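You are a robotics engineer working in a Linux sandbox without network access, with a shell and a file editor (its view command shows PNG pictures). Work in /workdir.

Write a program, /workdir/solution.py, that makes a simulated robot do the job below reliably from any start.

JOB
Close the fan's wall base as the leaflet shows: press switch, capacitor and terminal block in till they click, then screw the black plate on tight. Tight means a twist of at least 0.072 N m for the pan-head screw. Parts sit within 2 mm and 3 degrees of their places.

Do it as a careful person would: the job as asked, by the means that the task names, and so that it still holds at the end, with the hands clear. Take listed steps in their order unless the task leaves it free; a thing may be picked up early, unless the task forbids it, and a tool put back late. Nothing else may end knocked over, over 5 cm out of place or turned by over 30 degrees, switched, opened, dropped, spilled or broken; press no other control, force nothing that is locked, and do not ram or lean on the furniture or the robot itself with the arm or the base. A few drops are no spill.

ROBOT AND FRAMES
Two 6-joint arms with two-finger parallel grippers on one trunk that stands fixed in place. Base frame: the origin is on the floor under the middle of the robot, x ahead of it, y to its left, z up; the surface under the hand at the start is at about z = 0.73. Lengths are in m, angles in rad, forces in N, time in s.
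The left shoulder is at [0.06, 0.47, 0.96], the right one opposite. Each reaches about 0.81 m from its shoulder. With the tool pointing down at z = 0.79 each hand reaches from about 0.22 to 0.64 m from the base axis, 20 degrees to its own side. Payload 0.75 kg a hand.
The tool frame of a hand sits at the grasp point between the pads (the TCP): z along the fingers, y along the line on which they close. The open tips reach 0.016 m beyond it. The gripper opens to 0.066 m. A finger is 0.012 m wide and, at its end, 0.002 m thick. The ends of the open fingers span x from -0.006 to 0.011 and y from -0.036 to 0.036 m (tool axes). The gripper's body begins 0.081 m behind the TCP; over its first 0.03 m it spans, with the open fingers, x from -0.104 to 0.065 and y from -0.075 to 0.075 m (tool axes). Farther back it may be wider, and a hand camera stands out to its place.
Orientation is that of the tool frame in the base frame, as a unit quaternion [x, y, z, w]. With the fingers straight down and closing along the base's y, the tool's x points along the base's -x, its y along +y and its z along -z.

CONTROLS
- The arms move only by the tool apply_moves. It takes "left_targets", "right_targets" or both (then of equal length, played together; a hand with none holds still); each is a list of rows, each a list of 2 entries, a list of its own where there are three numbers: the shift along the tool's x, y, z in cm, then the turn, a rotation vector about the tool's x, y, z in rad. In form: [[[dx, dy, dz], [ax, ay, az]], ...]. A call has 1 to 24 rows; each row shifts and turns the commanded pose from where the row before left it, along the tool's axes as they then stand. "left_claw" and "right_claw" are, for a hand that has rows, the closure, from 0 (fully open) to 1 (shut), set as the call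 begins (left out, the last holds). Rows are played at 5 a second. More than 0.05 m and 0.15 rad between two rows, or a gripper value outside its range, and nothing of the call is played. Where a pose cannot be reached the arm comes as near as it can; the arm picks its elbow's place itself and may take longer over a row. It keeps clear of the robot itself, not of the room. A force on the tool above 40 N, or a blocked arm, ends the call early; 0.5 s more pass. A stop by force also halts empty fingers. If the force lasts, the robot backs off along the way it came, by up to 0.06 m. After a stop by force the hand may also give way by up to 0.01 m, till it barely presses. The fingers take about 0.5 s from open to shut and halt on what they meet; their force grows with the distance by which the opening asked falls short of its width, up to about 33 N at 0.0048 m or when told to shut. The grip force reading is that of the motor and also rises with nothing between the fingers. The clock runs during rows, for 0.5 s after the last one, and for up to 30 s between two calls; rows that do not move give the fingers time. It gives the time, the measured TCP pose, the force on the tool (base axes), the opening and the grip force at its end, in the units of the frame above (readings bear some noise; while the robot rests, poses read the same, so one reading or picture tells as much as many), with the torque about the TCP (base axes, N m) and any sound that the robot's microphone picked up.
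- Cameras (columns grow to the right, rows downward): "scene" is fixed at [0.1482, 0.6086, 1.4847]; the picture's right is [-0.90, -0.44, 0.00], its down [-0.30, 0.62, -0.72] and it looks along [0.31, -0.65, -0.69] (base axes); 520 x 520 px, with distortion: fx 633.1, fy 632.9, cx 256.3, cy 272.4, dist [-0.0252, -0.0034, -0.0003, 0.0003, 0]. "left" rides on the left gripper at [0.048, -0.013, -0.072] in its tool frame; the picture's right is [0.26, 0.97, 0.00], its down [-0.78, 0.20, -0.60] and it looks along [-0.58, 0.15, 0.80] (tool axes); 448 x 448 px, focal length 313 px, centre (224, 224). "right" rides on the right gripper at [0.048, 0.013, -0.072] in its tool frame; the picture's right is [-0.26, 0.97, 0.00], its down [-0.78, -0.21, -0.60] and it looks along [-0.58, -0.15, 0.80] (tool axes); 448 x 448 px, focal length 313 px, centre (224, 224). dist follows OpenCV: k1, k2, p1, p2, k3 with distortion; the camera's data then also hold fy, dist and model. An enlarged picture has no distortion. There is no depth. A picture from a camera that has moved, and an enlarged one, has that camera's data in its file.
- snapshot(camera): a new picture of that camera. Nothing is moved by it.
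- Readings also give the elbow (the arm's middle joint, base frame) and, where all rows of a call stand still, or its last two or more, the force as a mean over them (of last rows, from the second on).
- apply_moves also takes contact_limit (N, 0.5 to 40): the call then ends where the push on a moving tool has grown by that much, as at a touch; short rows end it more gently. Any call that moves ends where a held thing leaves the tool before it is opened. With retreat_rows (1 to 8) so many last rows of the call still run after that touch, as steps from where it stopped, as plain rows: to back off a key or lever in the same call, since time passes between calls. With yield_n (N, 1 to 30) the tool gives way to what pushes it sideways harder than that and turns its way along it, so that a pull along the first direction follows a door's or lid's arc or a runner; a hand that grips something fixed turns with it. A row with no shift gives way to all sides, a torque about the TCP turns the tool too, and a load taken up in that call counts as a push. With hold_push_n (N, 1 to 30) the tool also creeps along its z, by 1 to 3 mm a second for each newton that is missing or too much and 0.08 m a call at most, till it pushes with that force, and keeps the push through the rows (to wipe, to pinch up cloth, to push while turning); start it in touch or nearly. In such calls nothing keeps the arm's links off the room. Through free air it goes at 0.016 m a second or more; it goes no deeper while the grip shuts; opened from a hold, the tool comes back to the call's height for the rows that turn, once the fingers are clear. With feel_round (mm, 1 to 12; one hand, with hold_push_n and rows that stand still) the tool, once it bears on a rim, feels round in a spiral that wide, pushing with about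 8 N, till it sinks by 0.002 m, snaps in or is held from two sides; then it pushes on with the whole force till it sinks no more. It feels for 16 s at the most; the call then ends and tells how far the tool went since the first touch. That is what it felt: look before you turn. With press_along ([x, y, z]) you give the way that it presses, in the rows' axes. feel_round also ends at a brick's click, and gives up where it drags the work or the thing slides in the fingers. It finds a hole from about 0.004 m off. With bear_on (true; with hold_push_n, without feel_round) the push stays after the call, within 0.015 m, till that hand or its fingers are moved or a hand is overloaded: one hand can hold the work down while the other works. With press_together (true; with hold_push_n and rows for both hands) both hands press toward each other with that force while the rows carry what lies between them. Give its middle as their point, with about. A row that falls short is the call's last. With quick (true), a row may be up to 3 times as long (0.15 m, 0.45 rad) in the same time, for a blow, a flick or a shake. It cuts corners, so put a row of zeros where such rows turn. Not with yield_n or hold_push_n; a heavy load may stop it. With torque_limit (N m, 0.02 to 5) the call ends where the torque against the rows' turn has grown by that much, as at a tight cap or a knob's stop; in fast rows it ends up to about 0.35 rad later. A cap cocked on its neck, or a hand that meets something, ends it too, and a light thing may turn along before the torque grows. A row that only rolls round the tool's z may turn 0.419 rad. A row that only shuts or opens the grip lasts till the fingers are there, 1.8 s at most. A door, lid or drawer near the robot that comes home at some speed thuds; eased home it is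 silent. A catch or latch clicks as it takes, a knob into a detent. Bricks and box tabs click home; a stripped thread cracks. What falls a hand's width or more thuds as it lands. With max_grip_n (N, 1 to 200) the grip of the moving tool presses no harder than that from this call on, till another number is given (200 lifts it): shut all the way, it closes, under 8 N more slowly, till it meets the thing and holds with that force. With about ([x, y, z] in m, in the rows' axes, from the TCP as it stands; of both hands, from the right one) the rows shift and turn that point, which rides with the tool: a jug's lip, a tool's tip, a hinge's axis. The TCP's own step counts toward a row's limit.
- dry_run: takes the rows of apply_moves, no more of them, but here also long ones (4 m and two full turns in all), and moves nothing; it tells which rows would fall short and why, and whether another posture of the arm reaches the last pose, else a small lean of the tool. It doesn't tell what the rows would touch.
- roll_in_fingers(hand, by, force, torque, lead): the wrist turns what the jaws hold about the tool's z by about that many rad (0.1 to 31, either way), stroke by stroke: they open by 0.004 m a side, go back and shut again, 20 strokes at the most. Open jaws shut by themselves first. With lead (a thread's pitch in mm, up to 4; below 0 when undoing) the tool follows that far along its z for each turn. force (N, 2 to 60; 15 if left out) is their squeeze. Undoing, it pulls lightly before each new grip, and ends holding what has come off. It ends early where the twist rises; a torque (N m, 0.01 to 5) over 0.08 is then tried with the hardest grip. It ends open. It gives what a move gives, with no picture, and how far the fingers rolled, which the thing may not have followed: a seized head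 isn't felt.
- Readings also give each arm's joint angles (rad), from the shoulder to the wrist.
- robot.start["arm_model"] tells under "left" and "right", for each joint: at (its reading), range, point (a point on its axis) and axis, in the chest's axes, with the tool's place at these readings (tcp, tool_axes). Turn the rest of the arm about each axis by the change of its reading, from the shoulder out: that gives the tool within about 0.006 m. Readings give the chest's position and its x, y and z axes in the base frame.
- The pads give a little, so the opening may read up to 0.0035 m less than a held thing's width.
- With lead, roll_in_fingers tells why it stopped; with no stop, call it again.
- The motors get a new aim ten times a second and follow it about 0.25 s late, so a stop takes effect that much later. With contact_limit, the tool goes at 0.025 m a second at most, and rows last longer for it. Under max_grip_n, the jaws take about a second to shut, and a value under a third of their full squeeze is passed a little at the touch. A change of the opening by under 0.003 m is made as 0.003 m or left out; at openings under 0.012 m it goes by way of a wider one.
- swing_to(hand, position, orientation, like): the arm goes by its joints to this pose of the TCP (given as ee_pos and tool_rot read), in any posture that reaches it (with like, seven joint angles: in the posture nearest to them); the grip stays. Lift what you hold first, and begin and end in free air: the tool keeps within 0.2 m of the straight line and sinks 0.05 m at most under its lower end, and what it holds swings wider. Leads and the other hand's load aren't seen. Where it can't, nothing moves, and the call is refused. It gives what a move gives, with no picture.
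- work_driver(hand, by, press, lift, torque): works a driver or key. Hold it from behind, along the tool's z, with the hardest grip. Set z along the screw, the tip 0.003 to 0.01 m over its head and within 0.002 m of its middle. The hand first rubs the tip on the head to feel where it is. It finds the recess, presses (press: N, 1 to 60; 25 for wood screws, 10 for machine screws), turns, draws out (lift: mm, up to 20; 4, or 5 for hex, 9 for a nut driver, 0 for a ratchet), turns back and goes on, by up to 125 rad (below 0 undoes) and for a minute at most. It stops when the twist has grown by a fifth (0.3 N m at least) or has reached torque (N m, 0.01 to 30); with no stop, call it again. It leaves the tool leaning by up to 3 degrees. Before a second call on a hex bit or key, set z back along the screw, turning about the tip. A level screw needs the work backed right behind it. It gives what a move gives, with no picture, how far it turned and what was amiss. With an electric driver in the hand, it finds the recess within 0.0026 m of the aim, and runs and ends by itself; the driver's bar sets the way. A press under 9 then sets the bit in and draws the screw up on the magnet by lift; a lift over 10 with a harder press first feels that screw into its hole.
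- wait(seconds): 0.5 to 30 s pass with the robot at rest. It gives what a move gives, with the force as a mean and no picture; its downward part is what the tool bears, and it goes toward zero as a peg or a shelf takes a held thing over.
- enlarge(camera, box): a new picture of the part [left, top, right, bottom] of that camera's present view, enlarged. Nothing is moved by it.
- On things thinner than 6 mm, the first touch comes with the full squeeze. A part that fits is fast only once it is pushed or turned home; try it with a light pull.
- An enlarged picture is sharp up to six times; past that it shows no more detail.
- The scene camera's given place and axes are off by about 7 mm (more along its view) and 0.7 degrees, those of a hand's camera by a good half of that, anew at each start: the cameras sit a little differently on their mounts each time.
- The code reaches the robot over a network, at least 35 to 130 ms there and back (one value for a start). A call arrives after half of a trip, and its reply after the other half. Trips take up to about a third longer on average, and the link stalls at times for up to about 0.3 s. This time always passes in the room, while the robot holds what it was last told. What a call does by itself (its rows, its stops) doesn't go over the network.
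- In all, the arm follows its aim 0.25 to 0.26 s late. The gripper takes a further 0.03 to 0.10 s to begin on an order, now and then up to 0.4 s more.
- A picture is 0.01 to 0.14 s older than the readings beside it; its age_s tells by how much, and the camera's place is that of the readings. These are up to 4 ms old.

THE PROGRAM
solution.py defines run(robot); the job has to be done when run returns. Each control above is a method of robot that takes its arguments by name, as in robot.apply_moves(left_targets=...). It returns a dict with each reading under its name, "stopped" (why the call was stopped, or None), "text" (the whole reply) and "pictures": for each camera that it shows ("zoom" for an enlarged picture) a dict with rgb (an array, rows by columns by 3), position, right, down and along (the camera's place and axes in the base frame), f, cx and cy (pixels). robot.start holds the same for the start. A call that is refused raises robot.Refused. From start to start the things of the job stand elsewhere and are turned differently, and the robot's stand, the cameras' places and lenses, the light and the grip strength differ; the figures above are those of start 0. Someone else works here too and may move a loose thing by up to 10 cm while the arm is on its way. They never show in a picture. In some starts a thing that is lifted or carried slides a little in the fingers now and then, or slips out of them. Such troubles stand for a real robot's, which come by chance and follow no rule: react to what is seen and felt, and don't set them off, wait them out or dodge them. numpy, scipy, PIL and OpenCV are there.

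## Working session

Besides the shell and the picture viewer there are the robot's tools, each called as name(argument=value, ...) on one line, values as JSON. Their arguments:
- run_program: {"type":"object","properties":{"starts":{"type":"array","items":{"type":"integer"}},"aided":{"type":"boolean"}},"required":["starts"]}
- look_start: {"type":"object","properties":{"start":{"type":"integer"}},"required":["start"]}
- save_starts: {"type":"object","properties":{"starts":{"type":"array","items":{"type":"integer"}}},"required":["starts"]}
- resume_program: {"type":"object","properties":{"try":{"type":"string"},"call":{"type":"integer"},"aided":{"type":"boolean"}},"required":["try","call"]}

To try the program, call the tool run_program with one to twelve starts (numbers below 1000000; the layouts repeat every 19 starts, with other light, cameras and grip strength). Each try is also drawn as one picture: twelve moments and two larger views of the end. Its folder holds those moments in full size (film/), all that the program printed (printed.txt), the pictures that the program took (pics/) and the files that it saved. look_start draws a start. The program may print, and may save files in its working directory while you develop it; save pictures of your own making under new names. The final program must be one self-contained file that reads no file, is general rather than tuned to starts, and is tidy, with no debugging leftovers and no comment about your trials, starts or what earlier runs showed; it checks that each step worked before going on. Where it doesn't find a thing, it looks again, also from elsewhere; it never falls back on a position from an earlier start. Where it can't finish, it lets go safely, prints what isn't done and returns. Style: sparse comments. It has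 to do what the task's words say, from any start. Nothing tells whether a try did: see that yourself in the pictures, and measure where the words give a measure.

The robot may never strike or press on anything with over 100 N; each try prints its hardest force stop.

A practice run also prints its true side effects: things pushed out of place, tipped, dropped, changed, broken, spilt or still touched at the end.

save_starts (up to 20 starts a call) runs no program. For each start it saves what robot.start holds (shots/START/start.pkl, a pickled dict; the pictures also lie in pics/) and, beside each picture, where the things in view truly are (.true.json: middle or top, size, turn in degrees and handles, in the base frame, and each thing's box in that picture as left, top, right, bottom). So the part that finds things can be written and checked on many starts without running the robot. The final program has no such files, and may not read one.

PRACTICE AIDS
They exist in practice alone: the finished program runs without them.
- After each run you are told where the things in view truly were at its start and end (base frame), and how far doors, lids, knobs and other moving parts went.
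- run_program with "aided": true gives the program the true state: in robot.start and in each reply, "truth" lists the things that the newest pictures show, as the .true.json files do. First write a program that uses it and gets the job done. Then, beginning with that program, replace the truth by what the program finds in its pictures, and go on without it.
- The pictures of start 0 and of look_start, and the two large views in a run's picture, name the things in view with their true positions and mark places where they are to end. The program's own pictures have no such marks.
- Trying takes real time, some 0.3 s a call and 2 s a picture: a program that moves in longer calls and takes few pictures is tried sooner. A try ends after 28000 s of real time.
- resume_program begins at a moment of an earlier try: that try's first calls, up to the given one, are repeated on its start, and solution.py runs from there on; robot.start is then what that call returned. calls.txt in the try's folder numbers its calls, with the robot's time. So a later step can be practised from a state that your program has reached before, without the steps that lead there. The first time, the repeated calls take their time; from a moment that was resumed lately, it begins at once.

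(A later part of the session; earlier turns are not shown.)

```bash
cd /workdir; cat lib/i_screws.py
```

```text
# The screws: dropped into their holes by the left hand, then turned between the fingertips

TIGHT = 0.072
LEAD = 0.8 * MM / (2 * np.pi)
HEAD_TOP, HEAD_HEIGHT, SCREW_TIP = 8 * MM, 4.2 * MM, -8.2 * MM
STANDING, ENTERED = 4.8 * MM, 4.7 * MM
HOLE_EDGES = [("any", arc(0 * Z, 3, 24))]
RING_EDGES = [("any", np.vstack([arc(8 * Z, 3.6, 32), arc(8 * Z, 2.85, 28)]))]
ROUND_HEAD = 15 * MM
WRIST = 2.85


def screw_at(boss, height):
    """The pose of an upright screw whose head is some way above the plate."""
    return frame(np.array([*boss, PLATE_TOP]) * MM + Z * (height + HEAD_HEIGHT - HEAD_TOP))


def recess(view, pose):
    """The look of a head's recess, as a unit vector."""
    patch = sample(np.log(view.rgb.mean(2) + 20), overhead(view, carry(pose, Z * HEAD_TOP), 2.6 * MM, 0.1 * MM)[1])
    patch = (blur(patch, 1) - blur(patch, 5))[np.hypot(*np.mgrid[-26:27, -26:27]) < 24]
    return unit(patch - patch.mean())


class Screws:
    def __init__(self, bench, hand):
        self.bench, self.rig, self.hand = bench, bench.rig, hand
        self.tried, self.twists = set(), {}

    def side_views(self, hole):
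        """Views of the held screw, each placed by the hole that it shows, and the tool's pose in them."""
        rig, tool = self.rig, self.rig.left.pose()
        views, sights, good = [], [], []
        across = tool[:3, 1] * np.sign(tool[:3, 1] @ (rig.right.shoulder - hole))
        ahead = unit(tool[:3, 2] * (1, 1, 0))
        for side in (across + 0.7 * Z, across + 1.2 * ahead + Z, ahead + Z, across - 0.6 * ahead + Z):
            try:
                shot = rig.look(rig.right, hole, 0.17, side=side, avoid=sights)
            except OutOfReach:
                continue
            view, now = shot.zoom(hole + Z * 0.009, 0.022), rig.left.pose()
            sights.append(unit(hole - view.pose[:3, 3]))
            view.hide_fingers(now, rig.left.gap, 0)
            view.hidden |= view.mask([carry(now @ self.hand.hold, solid) for solid in SCREW.solids])
            score, guess = match([view], lambda *_: HOLE_EDGES, [frame(hole)], 5 * MM, (5 * MM, 5 * MM, 0), 0.25 * MM)[0]
            seen, _, share = fit(lambda *_: HOLE_EDGES, [view], guess, spread_of(MM, 0.01), np.array([0.6, 0.4, 0.3, 0.2]) * MM, floor=0.01)
            share *= view.shows(view.project(carry(seen, HOLE_EDGES[0][1][:, :3]))).mean() ** 0.5
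            log("hole", shot.arm.side, (seen[:3, 3] - hole) * 1000, sights[-1], "score %.2f share %.2f" % (score, share))  # dbg
            keep_view(view, "hole", carry(seen, HOLE_EDGES[0][1][:, :3]), pose=seen)  # dbg
            if score + share > 0.88 and share > 0.4:
                view.pose, view.hidden = tool @ inv(now) @ moved(view.pose, hole - seen[:3, 3]), 0 * view.hidden
                views.append(view)
                good.append(sights[-1])
            if any(angle(a, b) > 30 * DEG for a in good for b in good):
                break
        if not views:
            raise Trouble("a hole in the plate cannot be seen")
        return views, tool

    def insert(self, boss):
        rig, hand, arm = self.rig, self.hand, self.rig.left
        goal = hand.fetch(SCREW, lambda: [rig.housing @ screw_at(boss, 6 * MM) @ spin for spin in SCREW.spins])
        hole = carry(rig.housing, np.array([*boss, PLATE_TOP]) * MM)
        hand.bring(goal, 19 * MM)
        self.tried.add(boss)
        offset = np.zeros(3)
        for count in range(5):
            rig.settle(arm, hole + offset + Z * 11 * MM, carry(hand.hold, Z * SCREW_TIP), 1.5 * MM, 4)
            views, tool = self.side_views(hole)
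            seen, share = SCREW.search_in_fingers(views, moved(tool @ hand.hold, -offset), tool, spread_of(2 * MM, 0.12))
            [keep_view(view, "side", carry(seen, SCREW.corners), pose=seen) for view in views]  # dbg
            log("side", (carry(seen, Z * SCREW_TIP) - hole) * 1000, "believed", (carry(tool @ hand.hold, Z * SCREW_TIP) - offset - hole) * 1000, seen[:3, 2], "share %.2f" % share)  # dbg
            if share < 0.4:
                raise Trouble("the screw cannot be seen in the fingers")
            offset = carry(tool @ hand.hold, Z * 5 * MM) - carry(seen, Z * 5 * MM)
            hand.hold = inv(tool) @ moved(seen, offset)
            if angle(seen[:3, 2], Z) > 8 * DEG:
                rig.park(rig.right)
                upright = frame(goal[:3, 3], rot(np.cross(seen[:3, 2], Z)) @ seen[:3, :3])
                hand.check_room(upright)
                rig.glide(arm, moved(upright, offset + Z * 19 * MM) @ inv(hand.hold), pace=5 * MM, rest=1)
            elif self.dip(hole + offset, 0.8 * count):
                rig.park(rig.right)
                hand.let_go()
                return
        raise Trouble("the screw does not go into its hole")

    def dip(self, hole, first):
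        """Feel the held screw into a hole, trying round it from a first heading. Tells if it went in; if not, it is lifted again."""
        rig, arm = self.rig, self.rig.left
        tip = carry(self.hand.hold, Z * SCREW_TIP)
        for aside in [0 * Z] + [1.5 * MM * heading(first + a) for a in np.arange(4) * np.pi / 2]:
            if carry(arm.pose(), tip)[2] < hole[2] + MM:
                rig.settle(arm, np.r_[carry(arm.pose(), tip)[:2], hole[2] + 2 * MM], tip, MM, 2, 1)
            rig.lower(arm, hole + aside + Z * 1.8 * MM, tip, 0.5 * MM)
            log("   dip from", (carry(arm.pose(), tip) - hole) * 1000, "aside", aside * 1000)  # dbg
            entry = rig.descend(arm, hole + aside - Z * 2.7 * MM, tip)
            if entry[2] < hole[2] - 1.5 * MM:
                if rig.descend(arm, np.r_[entry[:2], hole[2] - 7.5 * MM], tip)[2] > hole[2] - ENTERED:
                    rig.feel_round(arm, 5, 2 * MM)
                    log("   felt to", (carry(arm.pose(), tip) - hole) * 1000)  # dbg
                    rig.settle(arm, np.r_[entry[:2], carry(arm.pose(), tip)[2]], tip, MM, 2)
                break
        self.hand.check_hold()
        depth = (hole - carry(arm.pose(), tip))[2]
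        log("   dip", (carry(arm.pose(), tip) - hole) * 1000)  # dbg
        keep_view(Shot(rig, rig.right).zoom(hole + Z * 0.008, 0.022), "in")  # dbg
        if depth < ENTERED:
            rig.glide(arm, moved(arm.pose(), Z * (depth + 0.011)), pace=4 * MM, rest=1, free=False)
        return depth >= ENTERED

    def is_in(self, boss):
        """Look from several sides whether a screw stands in a hole; if none does, one may have toppled there."""
        rig, bench, pose = self.rig, self.bench, self.rig.housing @ screw_at(boss, STANDING / 2)
        for side in (Z, (-0.4, 0.3, 1), (0.2, 0.4, 1)):
            rig.look(rig.left, pose[:3, 3], 0.14, side=side)
            if self.find_head(rig.left, pose, 4 * MM):
                bench.loose = [thing for thing in bench.loose if norm((thing.place - pose[:3, 3])[:2]) > 7 * MM]
                bench.chart()
                return True
        bench.mislay(SCREW, pose[:3, 3] + Z * 5 * MM)
        return False

    def clear_round(self, boss):
        """Take away a screw that lies beside the one in a hole."""
        rig, bench, standing = self.rig, self.bench, Thing(SCREW, screw_at(boss, STANDING))
        place = carry(rig.housing, standing.place)
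        rig.park(rig.right)
        bench.fitted.append(standing)
        try:
            bench.recover(place)
            for thing in list(bench.loose):
                if norm(thing.place - place) < 0.025 and thing in bench.loose and bench.locate(thing):
                    self.hand.move_away(thing)
        finally:
            bench.fitted.remove(standing)

    def find_head(self, arm, pose, window=3 * MM):
        """A screw's pose by the ring on its head, and the look of its recess; None if it is not seen."""
        view = Shot(self.rig, arm).zoom(carry(pose, Z * HEAD_TOP), 0.012)

        def edges(view, T):
            return RING_EDGES + [("any", *silhouette(view, T, SCREW.solids[:1], 8))]

        guess = match([view], edges, [pose], 0.012, (window, window, 0), 0.2 * MM)[0][1]
        sight = unit(carry(guess, Z * HEAD_TOP) - view.pose[:3, 3])
        reaches = np.array([0.5, 0.4, 0.3, 0.25, 0.2, 0.15]) * MM
        fits = [fit(lambda *_: RING_EDGES, [view], moved(guess, sight * d * MM), spread_of(3 * MM, 0.02), reaches) for d in (0, -4, 4)]
        seen, _, share = max(fits, key=lambda result: result[2])
        keep_view(view, "head", carry(seen, RING_EDGES[0][1][:, :3]), pose=seen)  # dbg
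        log("head", (seen - pose)[:3, 3] * 1000, "share %.2f" % share)  # dbg
        return (frame(carry(seen, Z * HEAD_TOP) - Z * HEAD_TOP), recess(view, seen)) if share > 0.62 else None

    def roll(self, arm, to, gap, push=0.0):
        """Set the fingers, then roll the wrist alone to an angle that grows clockwise, bearing down meanwhile."""
        idle = arm.aim(arm.q)
        bearing = arm.bearing(arm.q, -Z * push, Z * TIP[2])
        commands = [idle] * (2 if gap else 3) + [bearing] + [np.r_[command[:5], arm.sign * to] for command in (bearing, idle)]
        reply = self.rig.play({arm: commands}, gap=gap)
        arm.lead = np.zeros(6)
        return reply

    def feel(self, arm, by, steps):
        """Roll the wrist slowly on; gives the mean torque against it."""
        torques = []
        for _ in range(steps):
            commands = [arm.command + np.eye(6)[5] * arm.sign * by / steps * k / 3 for k in (1, 2, 3)]
            torques.append(self.rig.play({arm: commands})[arm.side + "_ft_torque"][2])
        return np.mean(torques[1:])

    def straddle(self, boss):
        """Put the nearer hand round a head.

        Gives the arm, the screw's pose, the plate's level as felt, and the middle and length of the wrist's sweep
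        within which lowered fingers keep off the rim.
        """
        rig = self.rig
        pose, outward = rig.housing @ screw_at(boss, STANDING / 2), np.array(boss) - (0, 60.5 if boss[1] > 0 else -84.5)
        tool = frame(carry(pose, Z * 0.002), leaning(yaw_of(rig.housing) + np.arctan2(outward[1], outward[0]), 0))
        arm = min(rig.arms, key=lambda arm: norm(arm.shoulder - tool[:3, 3]))
        inward = arm.sign * (arm.solve(tool) - arm.errors[:6])[5]
        first, last = max(inward - 1.4, -WRIST), min(inward + 1.4, WRIST)
        tool = tool @ turn(Z * ((first + last) / 2 - inward))
        rig.park(rig.other(arm))
        rig.travel(arm, moved(tool, Z * 0.055), gap=ROUND_HEAD)
        rig.glide(arm, moved(tool, Z * (TIP[2] + 0.013)), pace=8 * MM, rest=1)
        for to in ((first + last) / 2, first, last):
            self.roll(arm, to, ROUND_HEAD)
            found = self.find_head(arm, pose, 6 * MM)
            if found:
                break
        else:
            raise Trouble("a screw's head cannot be seen")
        self.roll(arm, (first + last) / 2, ROUND_HEAD)
        pose, tips = found[0], Z * TIP[2]
        level = np.r_[pose[:2, 3], TABLE + PLATE_TOP * MM]
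        rig.lower(arm, level + Z * 4 * MM, tips)
        rig.lean_on(arm, -Z * 5, tips, arm.joints(moved(arm.pose(), level - carry(arm.pose(), tips))))
        floor = carry(arm.pose(), tips)[2]
        log("floor", arm.side, (floor - level[2]) / MM, "head over it", (pose[2, 3] + HEAD_TOP - HEAD_HEIGHT - floor) / MM, first, last)  # dbg
        rig.lean_on(arm, Z * 0.5, tips)
        if floor > level[2] + 3.8 * MM:
            rig.rise(arm)
            self.clear_round(boss)
            raise Trouble("something kept the fingers off the plate")
        rig.settle(arm, np.r_[pose[:2, 3], floor + 3.5 * MM], tips, height=1)
        return arm, pose, floor, (first + last) / 2, last - first

    def tighten(self, boss):
        """Run a screw down stroke by stroke, then turn on till it has held against the hardest grip several times."""
        rig = self.rig
        arm, pose, floor, middle, sweep = self.straddle(boss)
        idle = self.feel(arm, 0.4, 8)
        origin, before, stalls, unseen, twists = pose, None, 0, 0, []
        height = pose[2, 3] + HEAD_TOP - HEAD_HEIGHT - floor
        for count in range(70):
            strokes = [(0, 2 * WRIST, 1.9), (middle, 0.75 * np.pi, 0.65 if sweep > 2.3 else 9), (middle, 1.14, 0.5)]
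            centre, length = next(((c, a) for c, a, least in strokes if height > least * MM and not stalls), (middle, np.pi / 4))
            last = length == np.pi / 4
            self.roll(arm, centre - length / 2, ROUND_HEAD)
            found = self.find_head(arm, pose)
            unseen = 0 if found else unseen + 1
            if unseen > 3:
                raise Trouble("a screw's head cannot be seen")
            pose, look = found or (pose, None)
            if norm((pose - origin)[:2, 3]) > 8 * MM:
                raise Trouble("the housing is being dragged along")
            height = pose[2, 3] + HEAD_TOP - HEAD_HEIGHT - floor
            likeness = 0 if before is None or look is None else before @ look
            stalls += likeness > 0.35 and (last or height < 1.2 * MM)
            log("stroke %.2f height %.2f like %.2f stalls %d" % (length, height / MM, likeness, stalls), (pose - origin)[:2, 3] * 1000, np.array(twists), screw_truth(pose))  # dbg
            if stalls >= 6 and np.max(twists, initial=0) >= TIGHT or stalls >= 11:
                break
            level = max(height + 0.3 * MM, 2.9 * MM) if length > np.pi else max(height, 0) + 0.7 * MM
            if rig.settle(arm, np.r_[pose[:2, 3], floor + level], np.array([(2 if last else 0.7) * MM, 0, TIP[2]]), height=1.2) > 2 * MM:
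                log("   not there")  # dbg
                rig.reset(arm)
                before = None
                continue
            log("   at", (carry(arm.pose(), Z * TIP[2]) - np.r_[pose[:2, 3], floor]) * 1000)  # dbg
            try:
                if last and stalls:
                    self.roll(arm, centre - length / 2, 0.0)
                    twists.append(self.feel(arm, length, 5) - idle)
                else:
                    self.roll(arm, centre + length / 2, 0.0, min(2.5 + count / 3, 6) * (length > np.pi and height > 3.5 * MM))
            except Trouble as trouble:
                log("stroke:", trouble)  # dbg
                look = None
            log("   grip %.1f" % (arm.gap / MM), (carry(arm.pose(), Z * TIP[2]) - np.r_[pose[:2, 3], floor]) * 1000)  # dbg
            before = look if 6.8 * MM < arm.gap < 9 * MM else None
            height -= length * LEAD
        rig.rise(arm)
        if stalls < 6 or height > 2 * MM:
            raise Trouble("a screw does not go home")
        self.twists[boss] = max(twists, default=0.0)
        self.bench.fitted.append(Thing(SCREW, screw_at(boss, 0)))
        self.bench.chart()
        if arm is rig.right:
            rig.park(arm)
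```

```bash
cd /workdir; cat lib/j_job.py
```

```text
# The job

WORKPLACE = np.array([0.40, 0.04])
NEAREST = 0.205


class Job:
    def __init__(self, robot):
        self.robot, self.bench = robot, Bench(robot)
        self.rig, self.hand, self.plate = self.bench.rig, Hand(self.bench), Plate(self.bench)
        self.screws = Screws(self.bench, self.hand)

    def get_ready(self):
        """Calibrate both hands' cameras and both arms on the housing."""
        rig, bench = self.rig, self.bench
        for arm in rig.arms:
            rig.swing(arm, arm.joints(parking(arm)))
        bench.chart()
        for arm in (rig.right, rig.left):
            picture, s = self.robot.start["pictures"][arm.side], arm.sign
            for side in (Z, (-0.5, 0, 1), (0, -0.5 * s, 1), (-0.5, -0.5 * s, 1), Z):
                if rig.find_lens(arm, picture):
                    break
                rig.look(arm, carry(rig.housing, Z * 0.05), 0.25, side=side)
                picture = self.robot.snapshot(camera=arm.side)["pictures"][arm.side]
            looks = ((0.36, Z, None), (0.27, Z, s * 1.57), (0.24, (-0.5, 0, 1), 0), (0.24, (0, -0.5 * s, 1), -s * 1.57),
                     (0.22, (-0.5, -0.5 * s, 1), 3.14), (0.2, Z, None))
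            if sum(bench.view_housing(arm, distance, side=side, roll=roll) for distance, side, roll in looks) < 4:
                raise Trouble(f"the {arm.side} camera does not find the housing")
            rig.park(arm)
        bench.home = rig.board

    def drag(self, grips, gap, stops):
        """Slide the board by one of these grips on the housing, so that the housing passes through the stops."""
        rig, arm = self.rig, self.rig.right
        places = [rig.housing] + stops
        joints = np.array([arm.solve(place @ grips) for place in places])
        slack = np.min([arm.slack(moved(place @ grips, Z * rise)) for place in places for rise in (0, 0.05)], 0)
        ease = np.minimum(slack, 0.2) + 0.2 * grips[:, 2, 2] ** 2
        room = np.minimum(rig.world.room(places[0] @ grips, gap), rig.world.rooms(places[-1] @ grips, gap)[1])
        ease[(slack < 0.02) | (room < MM) | ~(abs(np.diff(joints, axis=0)).max((0, 2)) < 1.5)] = -1
        if ease.max() < 0:
            raise Trouble("the housing cannot be gripped")
        grip = grips[ease.argmax()]
        log("drag", ease.max(), np.arccos(np.clip(-grip[2, 2], -1, 1)) / DEG)  # dbg
        rig.travel(arm, moved(rig.housing @ grip, Z * 0.05), gap=gap, rest=1)
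        if not self.bench.glance(arm):
            raise Trouble("the housing is not where it was")
        before = rig.housing
        rig.glide(arm, moved(before @ grip, Z * 0.035))
        rig.glide(arm, before @ grip, pace=8 * MM)
        rig.jaws(arm, 0.0)
        hold = inv(before) @ arm.pose()
        log("gap", arm.gap)  # dbg
        try:
            for place in stops:
                goal = moved(place @ hold, -Z * MM)
                rig.glide(arm, goal, pace=7 * MM, free=False)
                log("  short", twist(inv(place) @ arm.pose() @ inv(hold)) * 1000)  # dbg
                for _ in range(4):
                    miss = (goal - arm.pose())[:3, 3] * (1, 1, 0)
                    step = unit(miss) * min(norm(miss), 0.009)
                    if norm(miss) < 6 * MM or arm.slack(moved(arm.chain(arm.command)[2], step)) < 0.02:
                        break
                    reply = rig.shift(arm, step, 3, free=False)
                    log("  then", twist(inv(place) @ arm.pose() @ inv(hold)) * 1000, reply["right_contact_force"])  # dbg
            rig.lean_on(arm, 0 * Z)
        finally:
            place = arm.pose() @ inv(hold)
            rig.places += np.r_[place[:2, 3], yaw_of(place)] - rig.places[HOUSING]
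            rig.unsettle(5 * MM, 0.08, MM)
            if self.bench.plate is not None:
                self.bench.plate = rig.housing @ inv(before) @ self.bench.plate
            self.bench.chart()
        rig.jaws(arm, gap)
        rig.rise(arm)
        self.bench.find_housing(arm, 2)

    def bring_near(self):
        """Slide the board to where both arms reach the housing from above."""
        rig = self.rig
        self.plate.locate()
        for _ in range(3):
            x, y = rig.housing[:2, 3]
            least = NEAREST + x - carry(self.bench.plate, LID[0])[:, 0].min()
            goal = flat_frame(max(WORKPLACE[0], least), WORKPLACE[1])
            off = twist(inv(goal) @ rig.housing)
            log("off workplace", off * 1000)  # dbg
            if norm(off[:2]) < 0.022 and abs(off[5]) < 8 * DEG:
                rig.park(rig.right)
                return self.bench.find_housing(rig.left, 2)
            stops = [flat_frame(max(WORKPLACE[0] - 0.025, least), y), flat_frame(goal[0, 3], y)] * int(abs(off[1]) > 0.04)
            self.drag(grips_across((-54.8, -15, 34), 9.5 * DEG), 0.022, stops + [goal])
        raise Trouble("the board does not slide to its place")

    def put_back(self):
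        """Slide the board back to where it was, a little short so as not to touch what stands behind it."""
        rig, home = self.rig, moved(self.bench.home, -X * 0.012)
        rig.park(rig.left)
        self.bench.find_housing(rig.right)
        for _ in range(4):
            ends = np.outer((-0.3, 0.3), Y)
            log("off home", (carry(rig.housing, ends) - carry(home, ends)) * 1000)  # dbg
            if norm(carry(rig.housing, ends) - carry(home, ends)).max() < 0.022:
                return
            stops = [flat_frame(min(rig.housing[0, 3], home[0, 3]), home[1, 3], yaw_of(home)), home]
            self.drag(np.vstack([grips_across((0, 10, 65), across) for across in (0, np.pi / 2)]), WIDEST, stops)
        raise Trouble("the board does not slide back")

    def set_in(self, kind):
        """Put a part into its seat."""
        rig, hand, arm = self.rig, self.hand, self.rig.left
        goal = hand.fetch(kind, lambda: [moved(rig.housing @ kind.seat @ spin, Z * 3 * MM) for spin in kind.spins])
        seat, rise = inv(rig.housing) @ goal, 13 * MM - kind.corners[:, 2].min() - kind.half[2]
        for _ in range(3):
            rig.travel(arm, moved(rig.housing @ seat, Z * 0.05) @ inv(hand.hold), rest=2)
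            self.bench.glance(arm)
            goal = rig.housing @ seat
            hand.bring(goal, rise)
            rig.glide(arm, moved(goal, Z * (rise - 3 * MM)) @ inv(hand.hold))
            foot = carry(hand.hold, -Z * kind.half[2])
            for height in np.arange(rise - 4 * MM, 3 * MM, -5 * MM):
                rig.settle(arm, carry(goal, Z * (height - kind.half[2])), foot, 0.8 * MM, 3)
                log("down", carry(inv(rig.housing), carry(arm.pose(), foot)) * 1000)  # dbg
            start = arm.q
            rig.lean_on(arm, np.outer((4, 8, 12), -Z), foot, start)
            log("lean", carry(inv(rig.housing), carry(arm.pose(), foot)) * 1000)  # dbg
            if not rig.clicked and carry(arm.pose(), foot)[2] > TABLE + (SEAT_FLOOR + 1) * MM:
                rig.lean_on(arm, -Z * 2, foot)
                rig.feel_round(arm, 12, 3 * MM)
                log("lean", carry(inv(rig.housing), carry(arm.pose(), foot)) * 1000)  # dbg
            if rig.clicked or carry(arm.pose(), foot)[2] < TABLE + (SEAT_FLOOR + 5.5) * MM:
                rig.lean_on(arm, -Z * 0.5, foot)
                return hand.let_go()
            rig.rise(arm, 0.03, 5 * MM)
        raise Trouble(f"the {kind.name} does not go into its seat")

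    def press_home(self, kind):
        """Press on a part with the shut fingers, harder and harder, till it clicks."""
        rig, arm = self.rig, self.rig.left
        top = carry(rig.housing @ kind.seat, Z * kind.corners[:, 2].max())
        tools = np.array([frame(top, leaning(toward, lean, roll)) @ frame(-TIP) for toward in np.arange(0, 360, 15) * DEG
                          for lean in np.arange(0, 36, 5) * DEG for roll in (0, np.pi)])
        slack = np.minimum(arm.slack(tools), arm.slack(moved(tools, Z * 0.03)))
        tool = tools[np.argmax(np.minimum(slack, 0.3) - 0.5 * np.arccos(-tools[:, 2, 2]))]
        rig.travel(arm, moved(tool, Z * 0.03), gap=0.0)
        rig.glide(arm, moved(tool, Z * 0.012), pace=8 * MM)
        rig.lower(arm, top + Z * 6 * MM)
        start = arm.joints(moved(arm.pose(), -Z * 5 * MM))
        for force in range(4, 52, 4):
            reply = rig.lean_on(arm, -Z * force, start=start, rows=2)
            height = (carry(arm.pose(), TIP) - top)[2]
            log("press", force, (carry(arm.pose(), TIP) - top) * 1000, reply["left_contact_force"])  # dbg
            if rig.clicked or force > 12 and abs(height) > 6 * MM or force > 26 and height > 3.5 * MM:
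                break
        if rig.clicked:
            probe(rig, kind, "clicked")  # dbg
            rig.lean_on(arm, -Z * np.clip(force + 8, 24, 36), start=start)
            probe(rig, kind, "harder")  # dbg
            for end in (-kind.ends, kind.ends):
                rig.lean_on(arm, Z * 0.5)
                rig.settle(arm, carry(arm.pose(), TIP) + Z * 5 * MM, within=MM, tries=2)
                rig.settle(arm, top + rig.housing[:3, 1] * end + Z * 6 * MM, within=MM, tries=3)
                rig.lean_on(arm, np.outer((5, 15, np.clip(force, 20, 30)), -Z), start=arm.joints(moved(arm.pose(), -Z * 5 * MM)), rows=2)
                log("end", (carry(arm.pose(), TIP) - top) * 1000)  # dbg
                probe(rig, kind, "end")  # dbg
        rig.lean_on(arm, -Z * 0.5)
        rig.rise(arm)

    def fit_part(self, kind):
        self.rig.clicked = False
        thing = self.set_in(kind)
        try:
            self.press_home(kind)
        finally:
            if self.rig.clicked:
                self.bench.fitted.append(Thing(kind, kind.seat))
            else:
                self.bench.loose.insert(0, thing)
            self.bench.chart()
        if not self.rig.clicked:
            raise Trouble(f"the {kind.name} does not click home")

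    def fasten(self, boss):
        """Put a screw in and tighten it, going on from where an earlier attempt got to."""
        screws = self.screws
        if not (boss in screws.tried and screws.is_in(boss)):
            if screws.tried and not screws.twists and not self.plate.lies_in():
                self.plate.lay_on()
            screws.insert(boss)
        screws.tighten(boss)

    def regroup(self):
        """After a mishap: free both hands and bring them clear."""
        rig = self.rig
        rig.draw_apart()
        for handler in (self.plate, self.hand):
            arm = handler.arm
            try:
                handler.get_free()
            except Trouble:
                handler.forget()
            if arm.squeezing:
                rig.jaws(arm, arm.gap + OPENING)
            if arm.pose()[2, 3] < TABLE + 0.12:
                rig.rise(arm)
            rig.reset(arm)
            self.bench.chart()
            rig.park(arm)

    def steps(self):
        """The steps of the job: a name, what to do, and the hand that looks at the housing before another attempt."""
        rig, bench = self.rig, self.bench
        yield "calibrating", self.get_ready, None
        yield "bringing the board near", self.bring_near, rig.right
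        yield "finding the parts", lambda: bench.survey(lambda looks: looks >= 6 and all(map(bench.first, PARTS))), rig.left
        for kind in PARTS:
            yield f"pressing in the {kind.name}", lambda: bench.has_fitted(kind) or self.fit_part(kind), rig.left
        yield "laying the plate on", self.plate.lay_on, None
        for i, boss in enumerate(BOSSES):
            yield f"fastening screw {i + 1}", lambda: self.fasten(boss), rig.left
        yield "putting the board back", self.put_back, None

    def attempt(self, name, step, looker):
        """Do a step, starting it anew after a mishap. Tells whether it worked."""
        for again in range(8):
            try:
                if again:
                    self.regroup()
                    if looker:
                        self.bench.find_housing(looker)
                step()
                return True
            except (Trouble, self.robot.Refused, ArithmeticError, LookupError, ValueError, cv2.error) as trouble:
                print(f"{name}: {trouble}")
                log("TROUBLE", name, ":", trouble, "call", SPY[0].n, "" if isinstance(trouble, Trouble) else __import__("traceback").format_exc())  # dbg
        return False


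def run(robot):
    job = Job(robot)
    steps = job.steps()
    for name, step, looker in steps:
        if not job.attempt(name, step, looker):
            print("Not done:", ", ".join([name] + [later for later, _, _ in steps]))
            break
    job.attempt("clearing the hands", job.regroup, None)
```

```bash
cd /workdir; cat lib/g_bench.py; cat lib/d_types.py
```

```text
# What lies where

class Bench:
    """Knows the things on the table, and looks for them."""

    def __init__(self, robot):
        self.robot, self.rig = robot, Rig(robot)
        self.home = None
        self.loose, self.fitted = [], []
        self.plate, self.closed = None, False
        self.lost, self.refuted = None, []

    def chart(self, without=None):
        """Redraw the map of heights from what is known."""
        rig, world = self.rig, World()
        home = rig.board if self.home is None else self.home
        places = [carry(inv(home), thing.place) / MM for thing in self.loose]
        foot = max([120] + [min(x + 25, 150) for x, y, _ in places if y < 250])
        for z in range(20, 290, 20):
            world.add(carry(home, box((foot + 0.33 * (z - 20), 400), (-300, 240), (z,))))
        for ys, (x, z) in itertools.product(((290, 540), (-560, -270)), ((0, 20), (15, 45), (35, 65))):
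            world.add(carry(home, box((max(foot, 140) + x, 400), ys, (z,))))
        for corners in FIXTURES:
            world.add(carry(rig.board, corners))
        for corners in INSIDE + (LID if self.closed else []):
            world.add(carry(rig.housing, corners))
        world.add(carry(rig.housing, pear(1.5, RIM)[:, :3]), wall=4)
        world.ground = world.heights.copy()
        for corners in self.solids([thing for thing in self.loose if thing is not without]):
            world.add(corners)
        if self.plate is not None:
            for corners in LID:
                world.add(carry(self.plate, corners), up=self.plate[:3, 2])
        rig.world = world.finish()

    def solids(self, loose):
        return ([carry(self.rig.housing, corners) for thing in self.fitted for corners in thing.solids()]
                + [corners for thing in loose for corners in thing.solids()])

    def housing_edges(self, view, T):
        if self.closed:
            return CLOSED_EDGES
        return [("light", open_housing_edges(len(self.fitted)))]

    def view_housing(self, arm, distance, **wishes):
        middle = carry(self.rig.housing, Z * 0.05)
        shot = self.rig.look(arm, middle, distance, **wishes)
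        shot.whole()
        shot.zoom(middle, 0.12)
        seen = self.rig.register(shot, self.housing_edges)
        if seen and arm.white.min() == 1:
            view = shot.views[-1]
            uv = view.project(carry(self.rig.housing, box((-32, -26, 26, 32), range(-30, 70, 5), (21,))))
            colour = np.median(sample(view.rgb, uv[view.shows(uv)]), axis=0)
            arm.white = colour / colour.mean()
            log("white", arm.white, colour)  # dbg
        self.chart()
        return seen

    def find_housing(self, arm, looks=1):
        """Measure the housing's place anew, from farther off each time that it is not where it was."""
        sides = Z, (-0.5, -0.5 * arm.sign, 1), (-0.4, 0.3 * arm.sign, 1)
        misses = 0
        self.rig.unsettle(3 * MM, 0.015, MM)
        for side in sides * 3:
            if self.view_housing(arm, 0.24 + 0.02 * misses, side=side):
                looks -= 1
                if looks <= 0:
                    return
            else:
                misses, looks = misses + 1, 2
                self.rig.unsettle(0.012 * misses, 0.05 * misses, MM)
        raise Trouble("the housing is nowhere to be seen")

    def glance(self, arm):
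        """Correct the housing's place from where a hand stands, past what it holds. Tells if it was seen."""
        shot = Shot(self.rig, arm)
        view = shot.whole()
        if arm.held is not None:
            view.hidden |= view.mask([carry(shot.tool, arm.held)], 6)
        self.rig.unsettle(MM, 0.005, 0.5 * MM)
        keep(self.rig, shot, "glance")  # dbg
        return self.rig.register(shot, self.housing_edges)

    def has_fitted(self, kind):
        return any(thing.kind is kind for thing in self.fitted)

    def is_fastened(self, place):
        """Whether a place lies over a screw that is already in."""
        place = carry(inv(self.rig.housing), place)
        return place[2] > 0.05 and any(norm((thing.place - place)[:2]) < 7 * MM for thing in self.fitted if thing.kind is SCREW)

    def first(self, kind):
        return next((thing for thing in self.loose if thing.kind is kind), None)

    def notice(self, shot, kind, anywhere):
        """Add the things of a kind that a shot newly shows; unless they may be anywhere, off the housing only."""
        rig, view = self.rig, shot.views[0]
        plainer = [thing for thing in self.loose if thing.kind in PLAINEST_FIRST[:PLAINEST_FIRST.index(kind) + 1]]
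        solids = [carry(rig.board, corners) for corners in DRIVER + HOLES] + self.solids(plainer)
        solids += [carry(rig.housing, drum(3, (PLATE_TOP,), *boss)) for boss in BOSSES] if anywhere else [carry(rig.housing, SHELL)]
        scale = view.f / (view.pose[2, 3] - TABLE)
        x, y, _ = view.on_level(np.dstack(np.meshgrid(*[range(view.size)] * 2)), TABLE + 0.01).transpose(2, 0, 1)
        covered = view.mask(solids, 2 * MM * scale) | (x < 0.2) | (x > self.home[0, 3] + 0.27) | (y > max(self.home[1, 3] + 0.57, rig.board[1, 3] + 0.43))
        for uv in kind.hints(view, scale, covered):
            ray = np.vstack([view.on_level(uv, TABLE + z * MM + 0.5 * kind.reach) for z in range(62 if anywhere else 19, -1, -1)])
            place = ray[np.argmax(ray[:, 2] - 0.5 * kind.reach < rig.world.level(ray, rig.world.ground) + MM)]
            if view.coloured([place + box(*[(-0.35, 0.35)] * 3) * kind.reach / MM], *kind.hue) < 0.25:
                continue
            zoom, window = shot.zoom(place, 1.8 * kind.size), max(0.6 * kind.reach, 9 * MM)
            shot.views.remove(zoom)
            pose, share = kind.search([zoom], place, (window, window, 0))
            shown, likeness = zoom.shows(zoom.project(carry(pose, kind.corners))).mean(), kind.likeness(zoom, pose)
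            log("notice", kind.name, place * 1000, "share %.2f shown %.2f likeness %.2f" % (share, shown, likeness), near_truth(pose))  # dbg
            earlier = plainer + [thing for thing in self.refuted if thing.kind is kind]
            known = self.is_fastened(pose[:3, 3]) or any(thing.covers(pose[:3, 3]) for thing in earlier)
            if share > 0.6 and shown > 0.8 and likeness > 1 and not known:
                plainer.append(Thing(kind, pose, share * min(likeness, 1.5)))
                self.loose = [thing for thing in self.loose if not plainer[-1].covers(thing.place)] + plainer[-1:]
                DBG.append((plainer[-1], zoom))  # dbg

    def survey(self, done):
        """Look over the table from place after place, first where a thing was lost, till done(looks) holds."""
        rig, old = self.rig, list(self.loose)
        spots = [carry(rig.board, (0, y, 0.015)) for y in (0.19, 0.33)]
        spots += [np.array([x, self.home[1, 3] + y, 0.745]) for x in (self.home[0, 3] + 0.09, 0.28) for y in (0.2, 0.34)]
        spots += [carry(rig.board, (x, y, 0.015)) for y in (0.26, 0.1, 0.4, -0.06) for x in (0.11, -0.11)]
        if self.lost is not None:
            near = np.r_[self.lost[:2], min(rig.world.level(self.lost), TABLE + 0.06) + 0.01]
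            spots += [carry(rig.housing, (0, y, 0.04)) for y in (0.06, -0.06)]
            spots = [near] + sorted(spots, key=lambda spot: norm(spot - near))
        for looks, (side, spot) in enumerate(itertools.product((Z, (-0.4, 0.4, 1), (0.2, -0.5, 1)), spots)):
            if done(looks):
                break
            if looks == len(spots):
                self.refuted = []
            try:
                shot = rig.look(rig.left, spot, 0.25, side=side)
            except OutOfReach:
                continue
            shot.whole()
            rig.register(shot, board_edges, BOARD)
            self.chart()
            for kind in PLAINEST_FIRST:
                if kind is SCREW or not any(thing.kind is kind and thing.plain > 1.25 for thing in self.loose + self.fitted):
                    self.notice(shot, kind, self.lost is not None and self.closed == (kind is SCREW))
            keep(rig, shot, "survey")  # dbg
        self.loose.sort(key=lambda thing: 0 if thing in old else -thing.plain)
        self.chart()

    def mislay(self, kind, place):
        """Note that a thing may have come to lie under a place, to be looked for there first."""
        self.lost = np.r_[place[:2], min(self.rig.world.level(place, self.rig.world.ground) + 0.4 * kind.reach, place[2])]
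        self.loose = [thing for thing in self.loose if thing.plain or norm(thing.place - self.lost) > 0.01]
        self.loose.insert(0, Thing(kind, frame(self.lost), plain=0))

    def recover(self, place):
        """Look for a lost thing about the place where it was lost."""
        old, self.lost = set(self.loose), place
        self.survey(lambda looks: set(self.loose) - old or looks >= 4)

    def locate(self, thing):
        """Measure a thing's pose from several sides. Tells whether it is still there."""
        rig, kind, pose, views, sights = self.rig, thing.kind, thing.pose, [], []
        self.chart(thing)
        for i in range(5):
            side = (Z, (-0.7, 0.4, 1), (-0.4, -0.7, 1), 0.6 * Z + pose[:3, 0], 0.6 * Z - pose[:3, 0])[i]
            shot = rig.look(rig.left, thing.place, 0.16, side=side, avoid=sights)
            views.append(shot.zoom(thing.place, 1.3 * kind.size + 0.01))
            keep(rig, shot, "close", kind=kind.name, pose=thing.pose)  # dbg
            sights.append(unit(thing.place - views[-1].pose[:3, 3]))
            if i >= 2:
                pose, share = kind.search(views, thing.place, (0.01, 0.01, 0.012))
                sure, likeness = kind.right_way_up(views, pose)[1], np.median([kind.likeness(view, pose) for view in views])
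                log("locate", kind.name, pose[:3, 3] * 1000, pose[:3, 2], "share %.2f likeness %.2f sure %.2f" % (share, likeness, sure), near_truth(pose))  # dbg
                if share < 0.4 or likeness < 0.7 or self.is_fastened(pose[:3, 3]):
                    break
                if share > 0.55 and sure > 0.25 or i == 4:
                    thing.pose, thing.plain = self.grounded(kind, pose), thing.plain or share
                    self.loose = [other for other in self.loose if other is thing or not thing.covers(other.place)]
                    self.chart(thing)
                    return True
        self.loose.remove(thing)
        self.refuted += [thing] if thing.plain else []
        return False

    def grounded(self, kind, pose):
        """A measured pose, made to rest on what lies under it."""
        world, tilt = self.rig.world, np.cross(kind.at_rest(pose), pose[2, :3])
        around = carry(pose, kind.corners)[:, None] + drum(3, (0,), n=4)
        if norm(tilt) < (22 if np.ptp(world.level(around, world.ground)) < MM else 6) * DEG:
            pose = pose @ turn(tilt)
        corners = carry(pose, kind.corners)
        gaps = corners[:, 2] - world.level(corners, world.ground)
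        gaps = gaps[abs(gaps) < 4 * MM]
        log("grounded", norm(tilt) / DEG, gaps.min() / MM if len(gaps) else None)  # dbg
        return moved(pose, -Z * gaps.min()) if len(gaps) else pose

    def find(self, kind):
        """A loose thing of a kind, freshly measured."""
        for _ in range(8):
            self.survey(lambda _: self.first(kind))
            thing = self.first(kind)
            if thing is None:
                break
            if self.locate(thing):
                return thing
            self.recover(thing.place)
        raise Trouble(f"the {kind.name} is nowhere to be seen")
BITE = 1.5 * MM


def turn(v):
    return frame(R=rot(v))


def grips_round(axis, across, width, spots):
    """Tool poses that close along an axis with the fingertips at the spots, from all sides; each with its width."""
    return [(frame(spot, rot(axis * a) @ np.c_[np.cross(way * axis, across), way * axis, across]) @ frame(BITE * Z - TIP), width)
            for spot in spots for way in (1, -1) for a in np.arange(0, 360, 5) * DEG]


class Kind:
    """A sort of small thing. Its frame lies in its middle, z up as it is fitted, y along the housing."""

    def __init__(self, name, solids, tones, pitch):
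        self.name, self.solids, self.tones, self.pitch = name, solids, tones, pitch
        self.corners = np.vstack(solids)
        self.size = norm(self.corners).max()

    def set_grips(self, grips):
        self.grips, self.widths = (np.array(column) for column in zip(*grips))
        self.fitting = np.where(abs(self.grips[:, 2, 1]) < 0.5, 1.0, 0.0)

    def edges(self, view, T, spacing=1.5):
        return list(zip(self.tones, silhouette(view, T, self.solids, spacing * self.pitch * view.scale(T[:3, 3]))))

    def refine(self, views, T, spread=spread_of(2 * MM, 0.15), widest=None, sunk=0.0):
        """Fit a pose to the views, but for what lies below the level that the thing is sunk in."""
        def edges(view, T):
            return [(tone, E[carry(T, E[:, :3])[:, 2] > sunk]) for tone, E in self.edges(view, T)]

        return fit(edges, views, T, spread, np.geomspace(widest or 3 * self.pitch, 0.8 * self.pitch, 7))

    def search_in_fingers(self, views, T, tool, spread):
        """The pose of a held thing that may have slid or turned between the pads, and how well it fits."""
        pivot = moved(tool, tool[:3, :3] @ TIP)
        poses = [pivot @ turn(Y * a) @ inv(pivot) @ T for a in np.array([0, *np.outer(range(7, 60, 7), (1, -1)).ravel()]) * DEG]
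        ranked = match(views, self.rough, poses, 1.6 * self.size, np.full(3, 5 * MM), self.pitch)
        T, _, share = max((self.refine(views, pose, spread) for _, pose in ranked[:3]), key=lambda result: result[2])
        return T, share

    def search(self, views, centre, window):
        """The best pose near a place, and how well it meets the views' edges."""
        poses = [moved(T, centre) for T in self.attitudes]
        ranked = match(views, self.rough, poses, 1.15 * self.reach, window, self.pitch)
        fits = [self.refine(views, self.right_way_up(views, T)[0]) for _, T in ranked[:5]]
        T, _, share = max(fits, key=lambda result: result[2])
        return T, share


class Part(Kind):
    give = 0.0

    def __init__(self, name, half, tone, hue, solids, marks, seat, ends, turns=2, clasps=(0, 1, 2)):
        super().__init__(name, solids, [tone] * len(solids), MM)
        self.half, self.hue, self.marks = np.array(half) * MM, hue, marks
        self.body, self.reach, self.ends = box(*[(-h, h) for h in half]), norm(self.half), ends * MM
        self.seat = frame(np.array([0, seat, SEAT_FLOOR + half[2]]) * MM)
        self.spins = [turn(Z * 2 * np.pi * i / turns) for i in range(turns)]
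        sides = [turn(X * np.pi / 2), turn(Y * np.pi / 2)][:4 // turns]
        leans = [np.eye(4)] + [turn(heading(a) * tilt) for tilt in (0.3, 0.6) for a in np.arange(0, 6.2, 0.3 / tilt)]
        self.attitudes = [turn(Z * yaw) @ lean @ rest for rest in [np.eye(4), *sides] for lean in leans
                          for yaw in np.arange(0, 180, 9) * DEG]
        self.rests = [(T, T) for T in sides + [np.eye(4)] * (turns == 2)]
        self.set_grips([grip for i in clasps for grip in grips_round(*np.eye(3)[[i, i - 2]], 2 * self.half[i], self.spots(i))])

    def spots(self, axis):
        room = np.clip(self.half - 6 * MM, 0, 6 * MM) * (np.arange(3) != axis)
        return np.unique(np.vstack([np.diag(room), -np.diag(room), 0 * room]), axis=0)

    def at_rest(self, T):
        k = abs(T[2, :3]).argmax()
        return np.eye(3)[k] * np.sign(T[2, k])

    def hints(self, view, scale, covered):
        """Pixels where it may lie."""
        tones = ("grey", "dark") if self.tones[0] == "dark" else self.tones[:1]
        return np.vstack([blobs(view, tone, 7 * MM * scale, covered)[:4] for tone in tones])

    def likeness(self, view, T):
        """Above 1 where the inside of its outline has its colour."""
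        return view.coloured([carry(T, self.body)], *self.hue) / 0.3

    def rough(self, view, T):
        return [(self.tones[0], *silhouette(view, T, [self.body], 3 * MM * view.scale(T[:3, 3])))]

    def right_way_up(self, views, T):
        """Of a pose and its upturned twin, the one whose marks show more detail; and by how much."""
        scores = []
        for pose in (T, T @ turn(X * np.pi)):
            score = 0.0
            for view in views:
                eye = carry(inv(pose), view.pose[:3, 3])
                for normal, points in self.marks:
                    facing, places = unit(eye - points.mean(0)) @ normal, carry(pose, points)
                    if facing > 0.3:
                        score += facing * np.mean((view.detail(places) - 0.08) * view.shows(view.project(places)))
            scores.append(score)
        return (T if scores[0] > scores[1] else T @ turn(X * np.pi)), abs(scores[0] - scores[1])


class Screw(Kind):
    give, hue = 2 * MM, (0.5, 1.3)

    def __init__(self):
        head = np.vstack([drum(4.5, (3.8, 6.4)), drum(3.4, (8,))])
        super().__init__("screw", [head, np.vstack([drum(2.35, (3.8, -7.2)), drum(1.75, (-8.2,))])], ["any"] * 2, 0.45 * MM)
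        self.reach = self.size
        self.spins = [turn(Z * a) for a in np.arange(0, 360, 15) * DEG]
        self.attitudes = [turn(Z * yaw) @ turn(X * tilt) for tilt in np.array([10, 30, 48, 63, 78, 93, 108, 124, 145, 175]) * DEG
                          for yaw in np.arange(0, 2 * np.pi, 9 * DEG / np.sin(tilt))]
        self.rests = [(turn(X * tilt * DEG), turn(X * 78 * DEG)) for tilt in (78, 100, 120)]
        self.set_grips(grips_round(X, Y, 9 * MM, [Z * 5 * MM]))
        self.fitting *= np.interp(angle(self.grips[:, :3, 2], -Z) / DEG, (40, 45, 50, 55), (1, 0.7, 0.35, 0.15))

    def at_rest(self, T):
        return -Z if T[2, 2] < -0.9 else unit(T[2, :3] * (1, 1, 0)) * np.sin(78 * DEG) + Z * np.cos(78 * DEG)

    def hints(self, view, scale, covered):
        return specks(view, 2.5 * MM * scale, covered)[:8]

    def likeness(self, view, T):
        """Above 1 where the inside of its outline is grey and glitters."""
        points = carry(T, np.outer(np.arange(-6, 7), Z * MM))
        glitter = np.percentile(view.detail(points) * view.shows(view.project(points)), 30)
        return min(glitter / 0.2, view.coloured([carry(T, corners) for corners in self.solids], *self.hue) / 0.65)

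    def rough(self, view, T):
        return self.edges(view, T, 3)

    def right_way_up(self, views, T):
        """The pose, spun so that its x lies level."""
        return T @ turn(Z * np.arctan2(-T[2, 0], T[2, 1])), np.inf


def on_both_faces(x, ys, zs):
    return [(side * X, box((side * x,), ys, zs)) for side in (-1, 1)]


SWITCH = Part("switch", (16.8, 16.8, 9.8), "dark", (0.64, 1.35),
              [box((-16.8, 16.8), (-16.8, 16.8), (-9.8, 9.8)), drum(12, (9.8, 13)), drum(3, (-9.8, -27.5), n=12)],
              [(Z, drum(12.5, (11,), n=16)), *((heading(a), drum(3, (-19, -23, -27), n=4)) for a in np.arange(4) * np.pi / 2)],
              seat=60.5, ends=8.1, turns=4, clasps=(0, 1))
SWITCH.tones[2] = "any"
CAPACITOR = Part("capacitor", (6.9, 17.9, 11.9), "yellow", (0, 0.38), [box((-6.9, 6.9), (-17.9, 17.9), (-11.9, 11.9))],
                 on_both_faces(7, range(-13, 14, 2), (5.5, 7.5)), seat=6, ends=9.7)
TERMINAL = Part("terminal block", (8, 20, 11), "blue", (1.5, 9),
                [box((-8, 8), (-20, 20), (-11, 6)), *(box((-8, 8), (y - 1, y + 1), (6, 11)) for y in (-19, -6.3, 6.3, 19))],
                [(Z, box((-3, 0, 3), range(-16, 17, 2), (8,))), *on_both_faces(8, range(-16, 17, 2), (6, 7.5))],
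                seat=-48, ends=12.6)
SCREW = Screw()
PARTS = SWITCH, CAPACITOR, TERMINAL
PLAINEST_FIRST = CAPACITOR, TERMINAL, SWITCH, SCREW


class Thing:
    def __init__(self, kind, pose, plain=np.inf):
        self.kind, self.pose, self.plain = kind, pose, plain

    @property
    def place(self):
        return self.pose[:3, 3]

    def solids(self):
        return [carry(self.pose, corners) for corners in self.kind.solids]

    def covers(self, place):
        v, corners = carry(inv(self.pose), place), self.kind.corners
        return (v > corners.min(0) - 2 * MM).all() and (v < corners.max(0) + 2 * MM).all()
```

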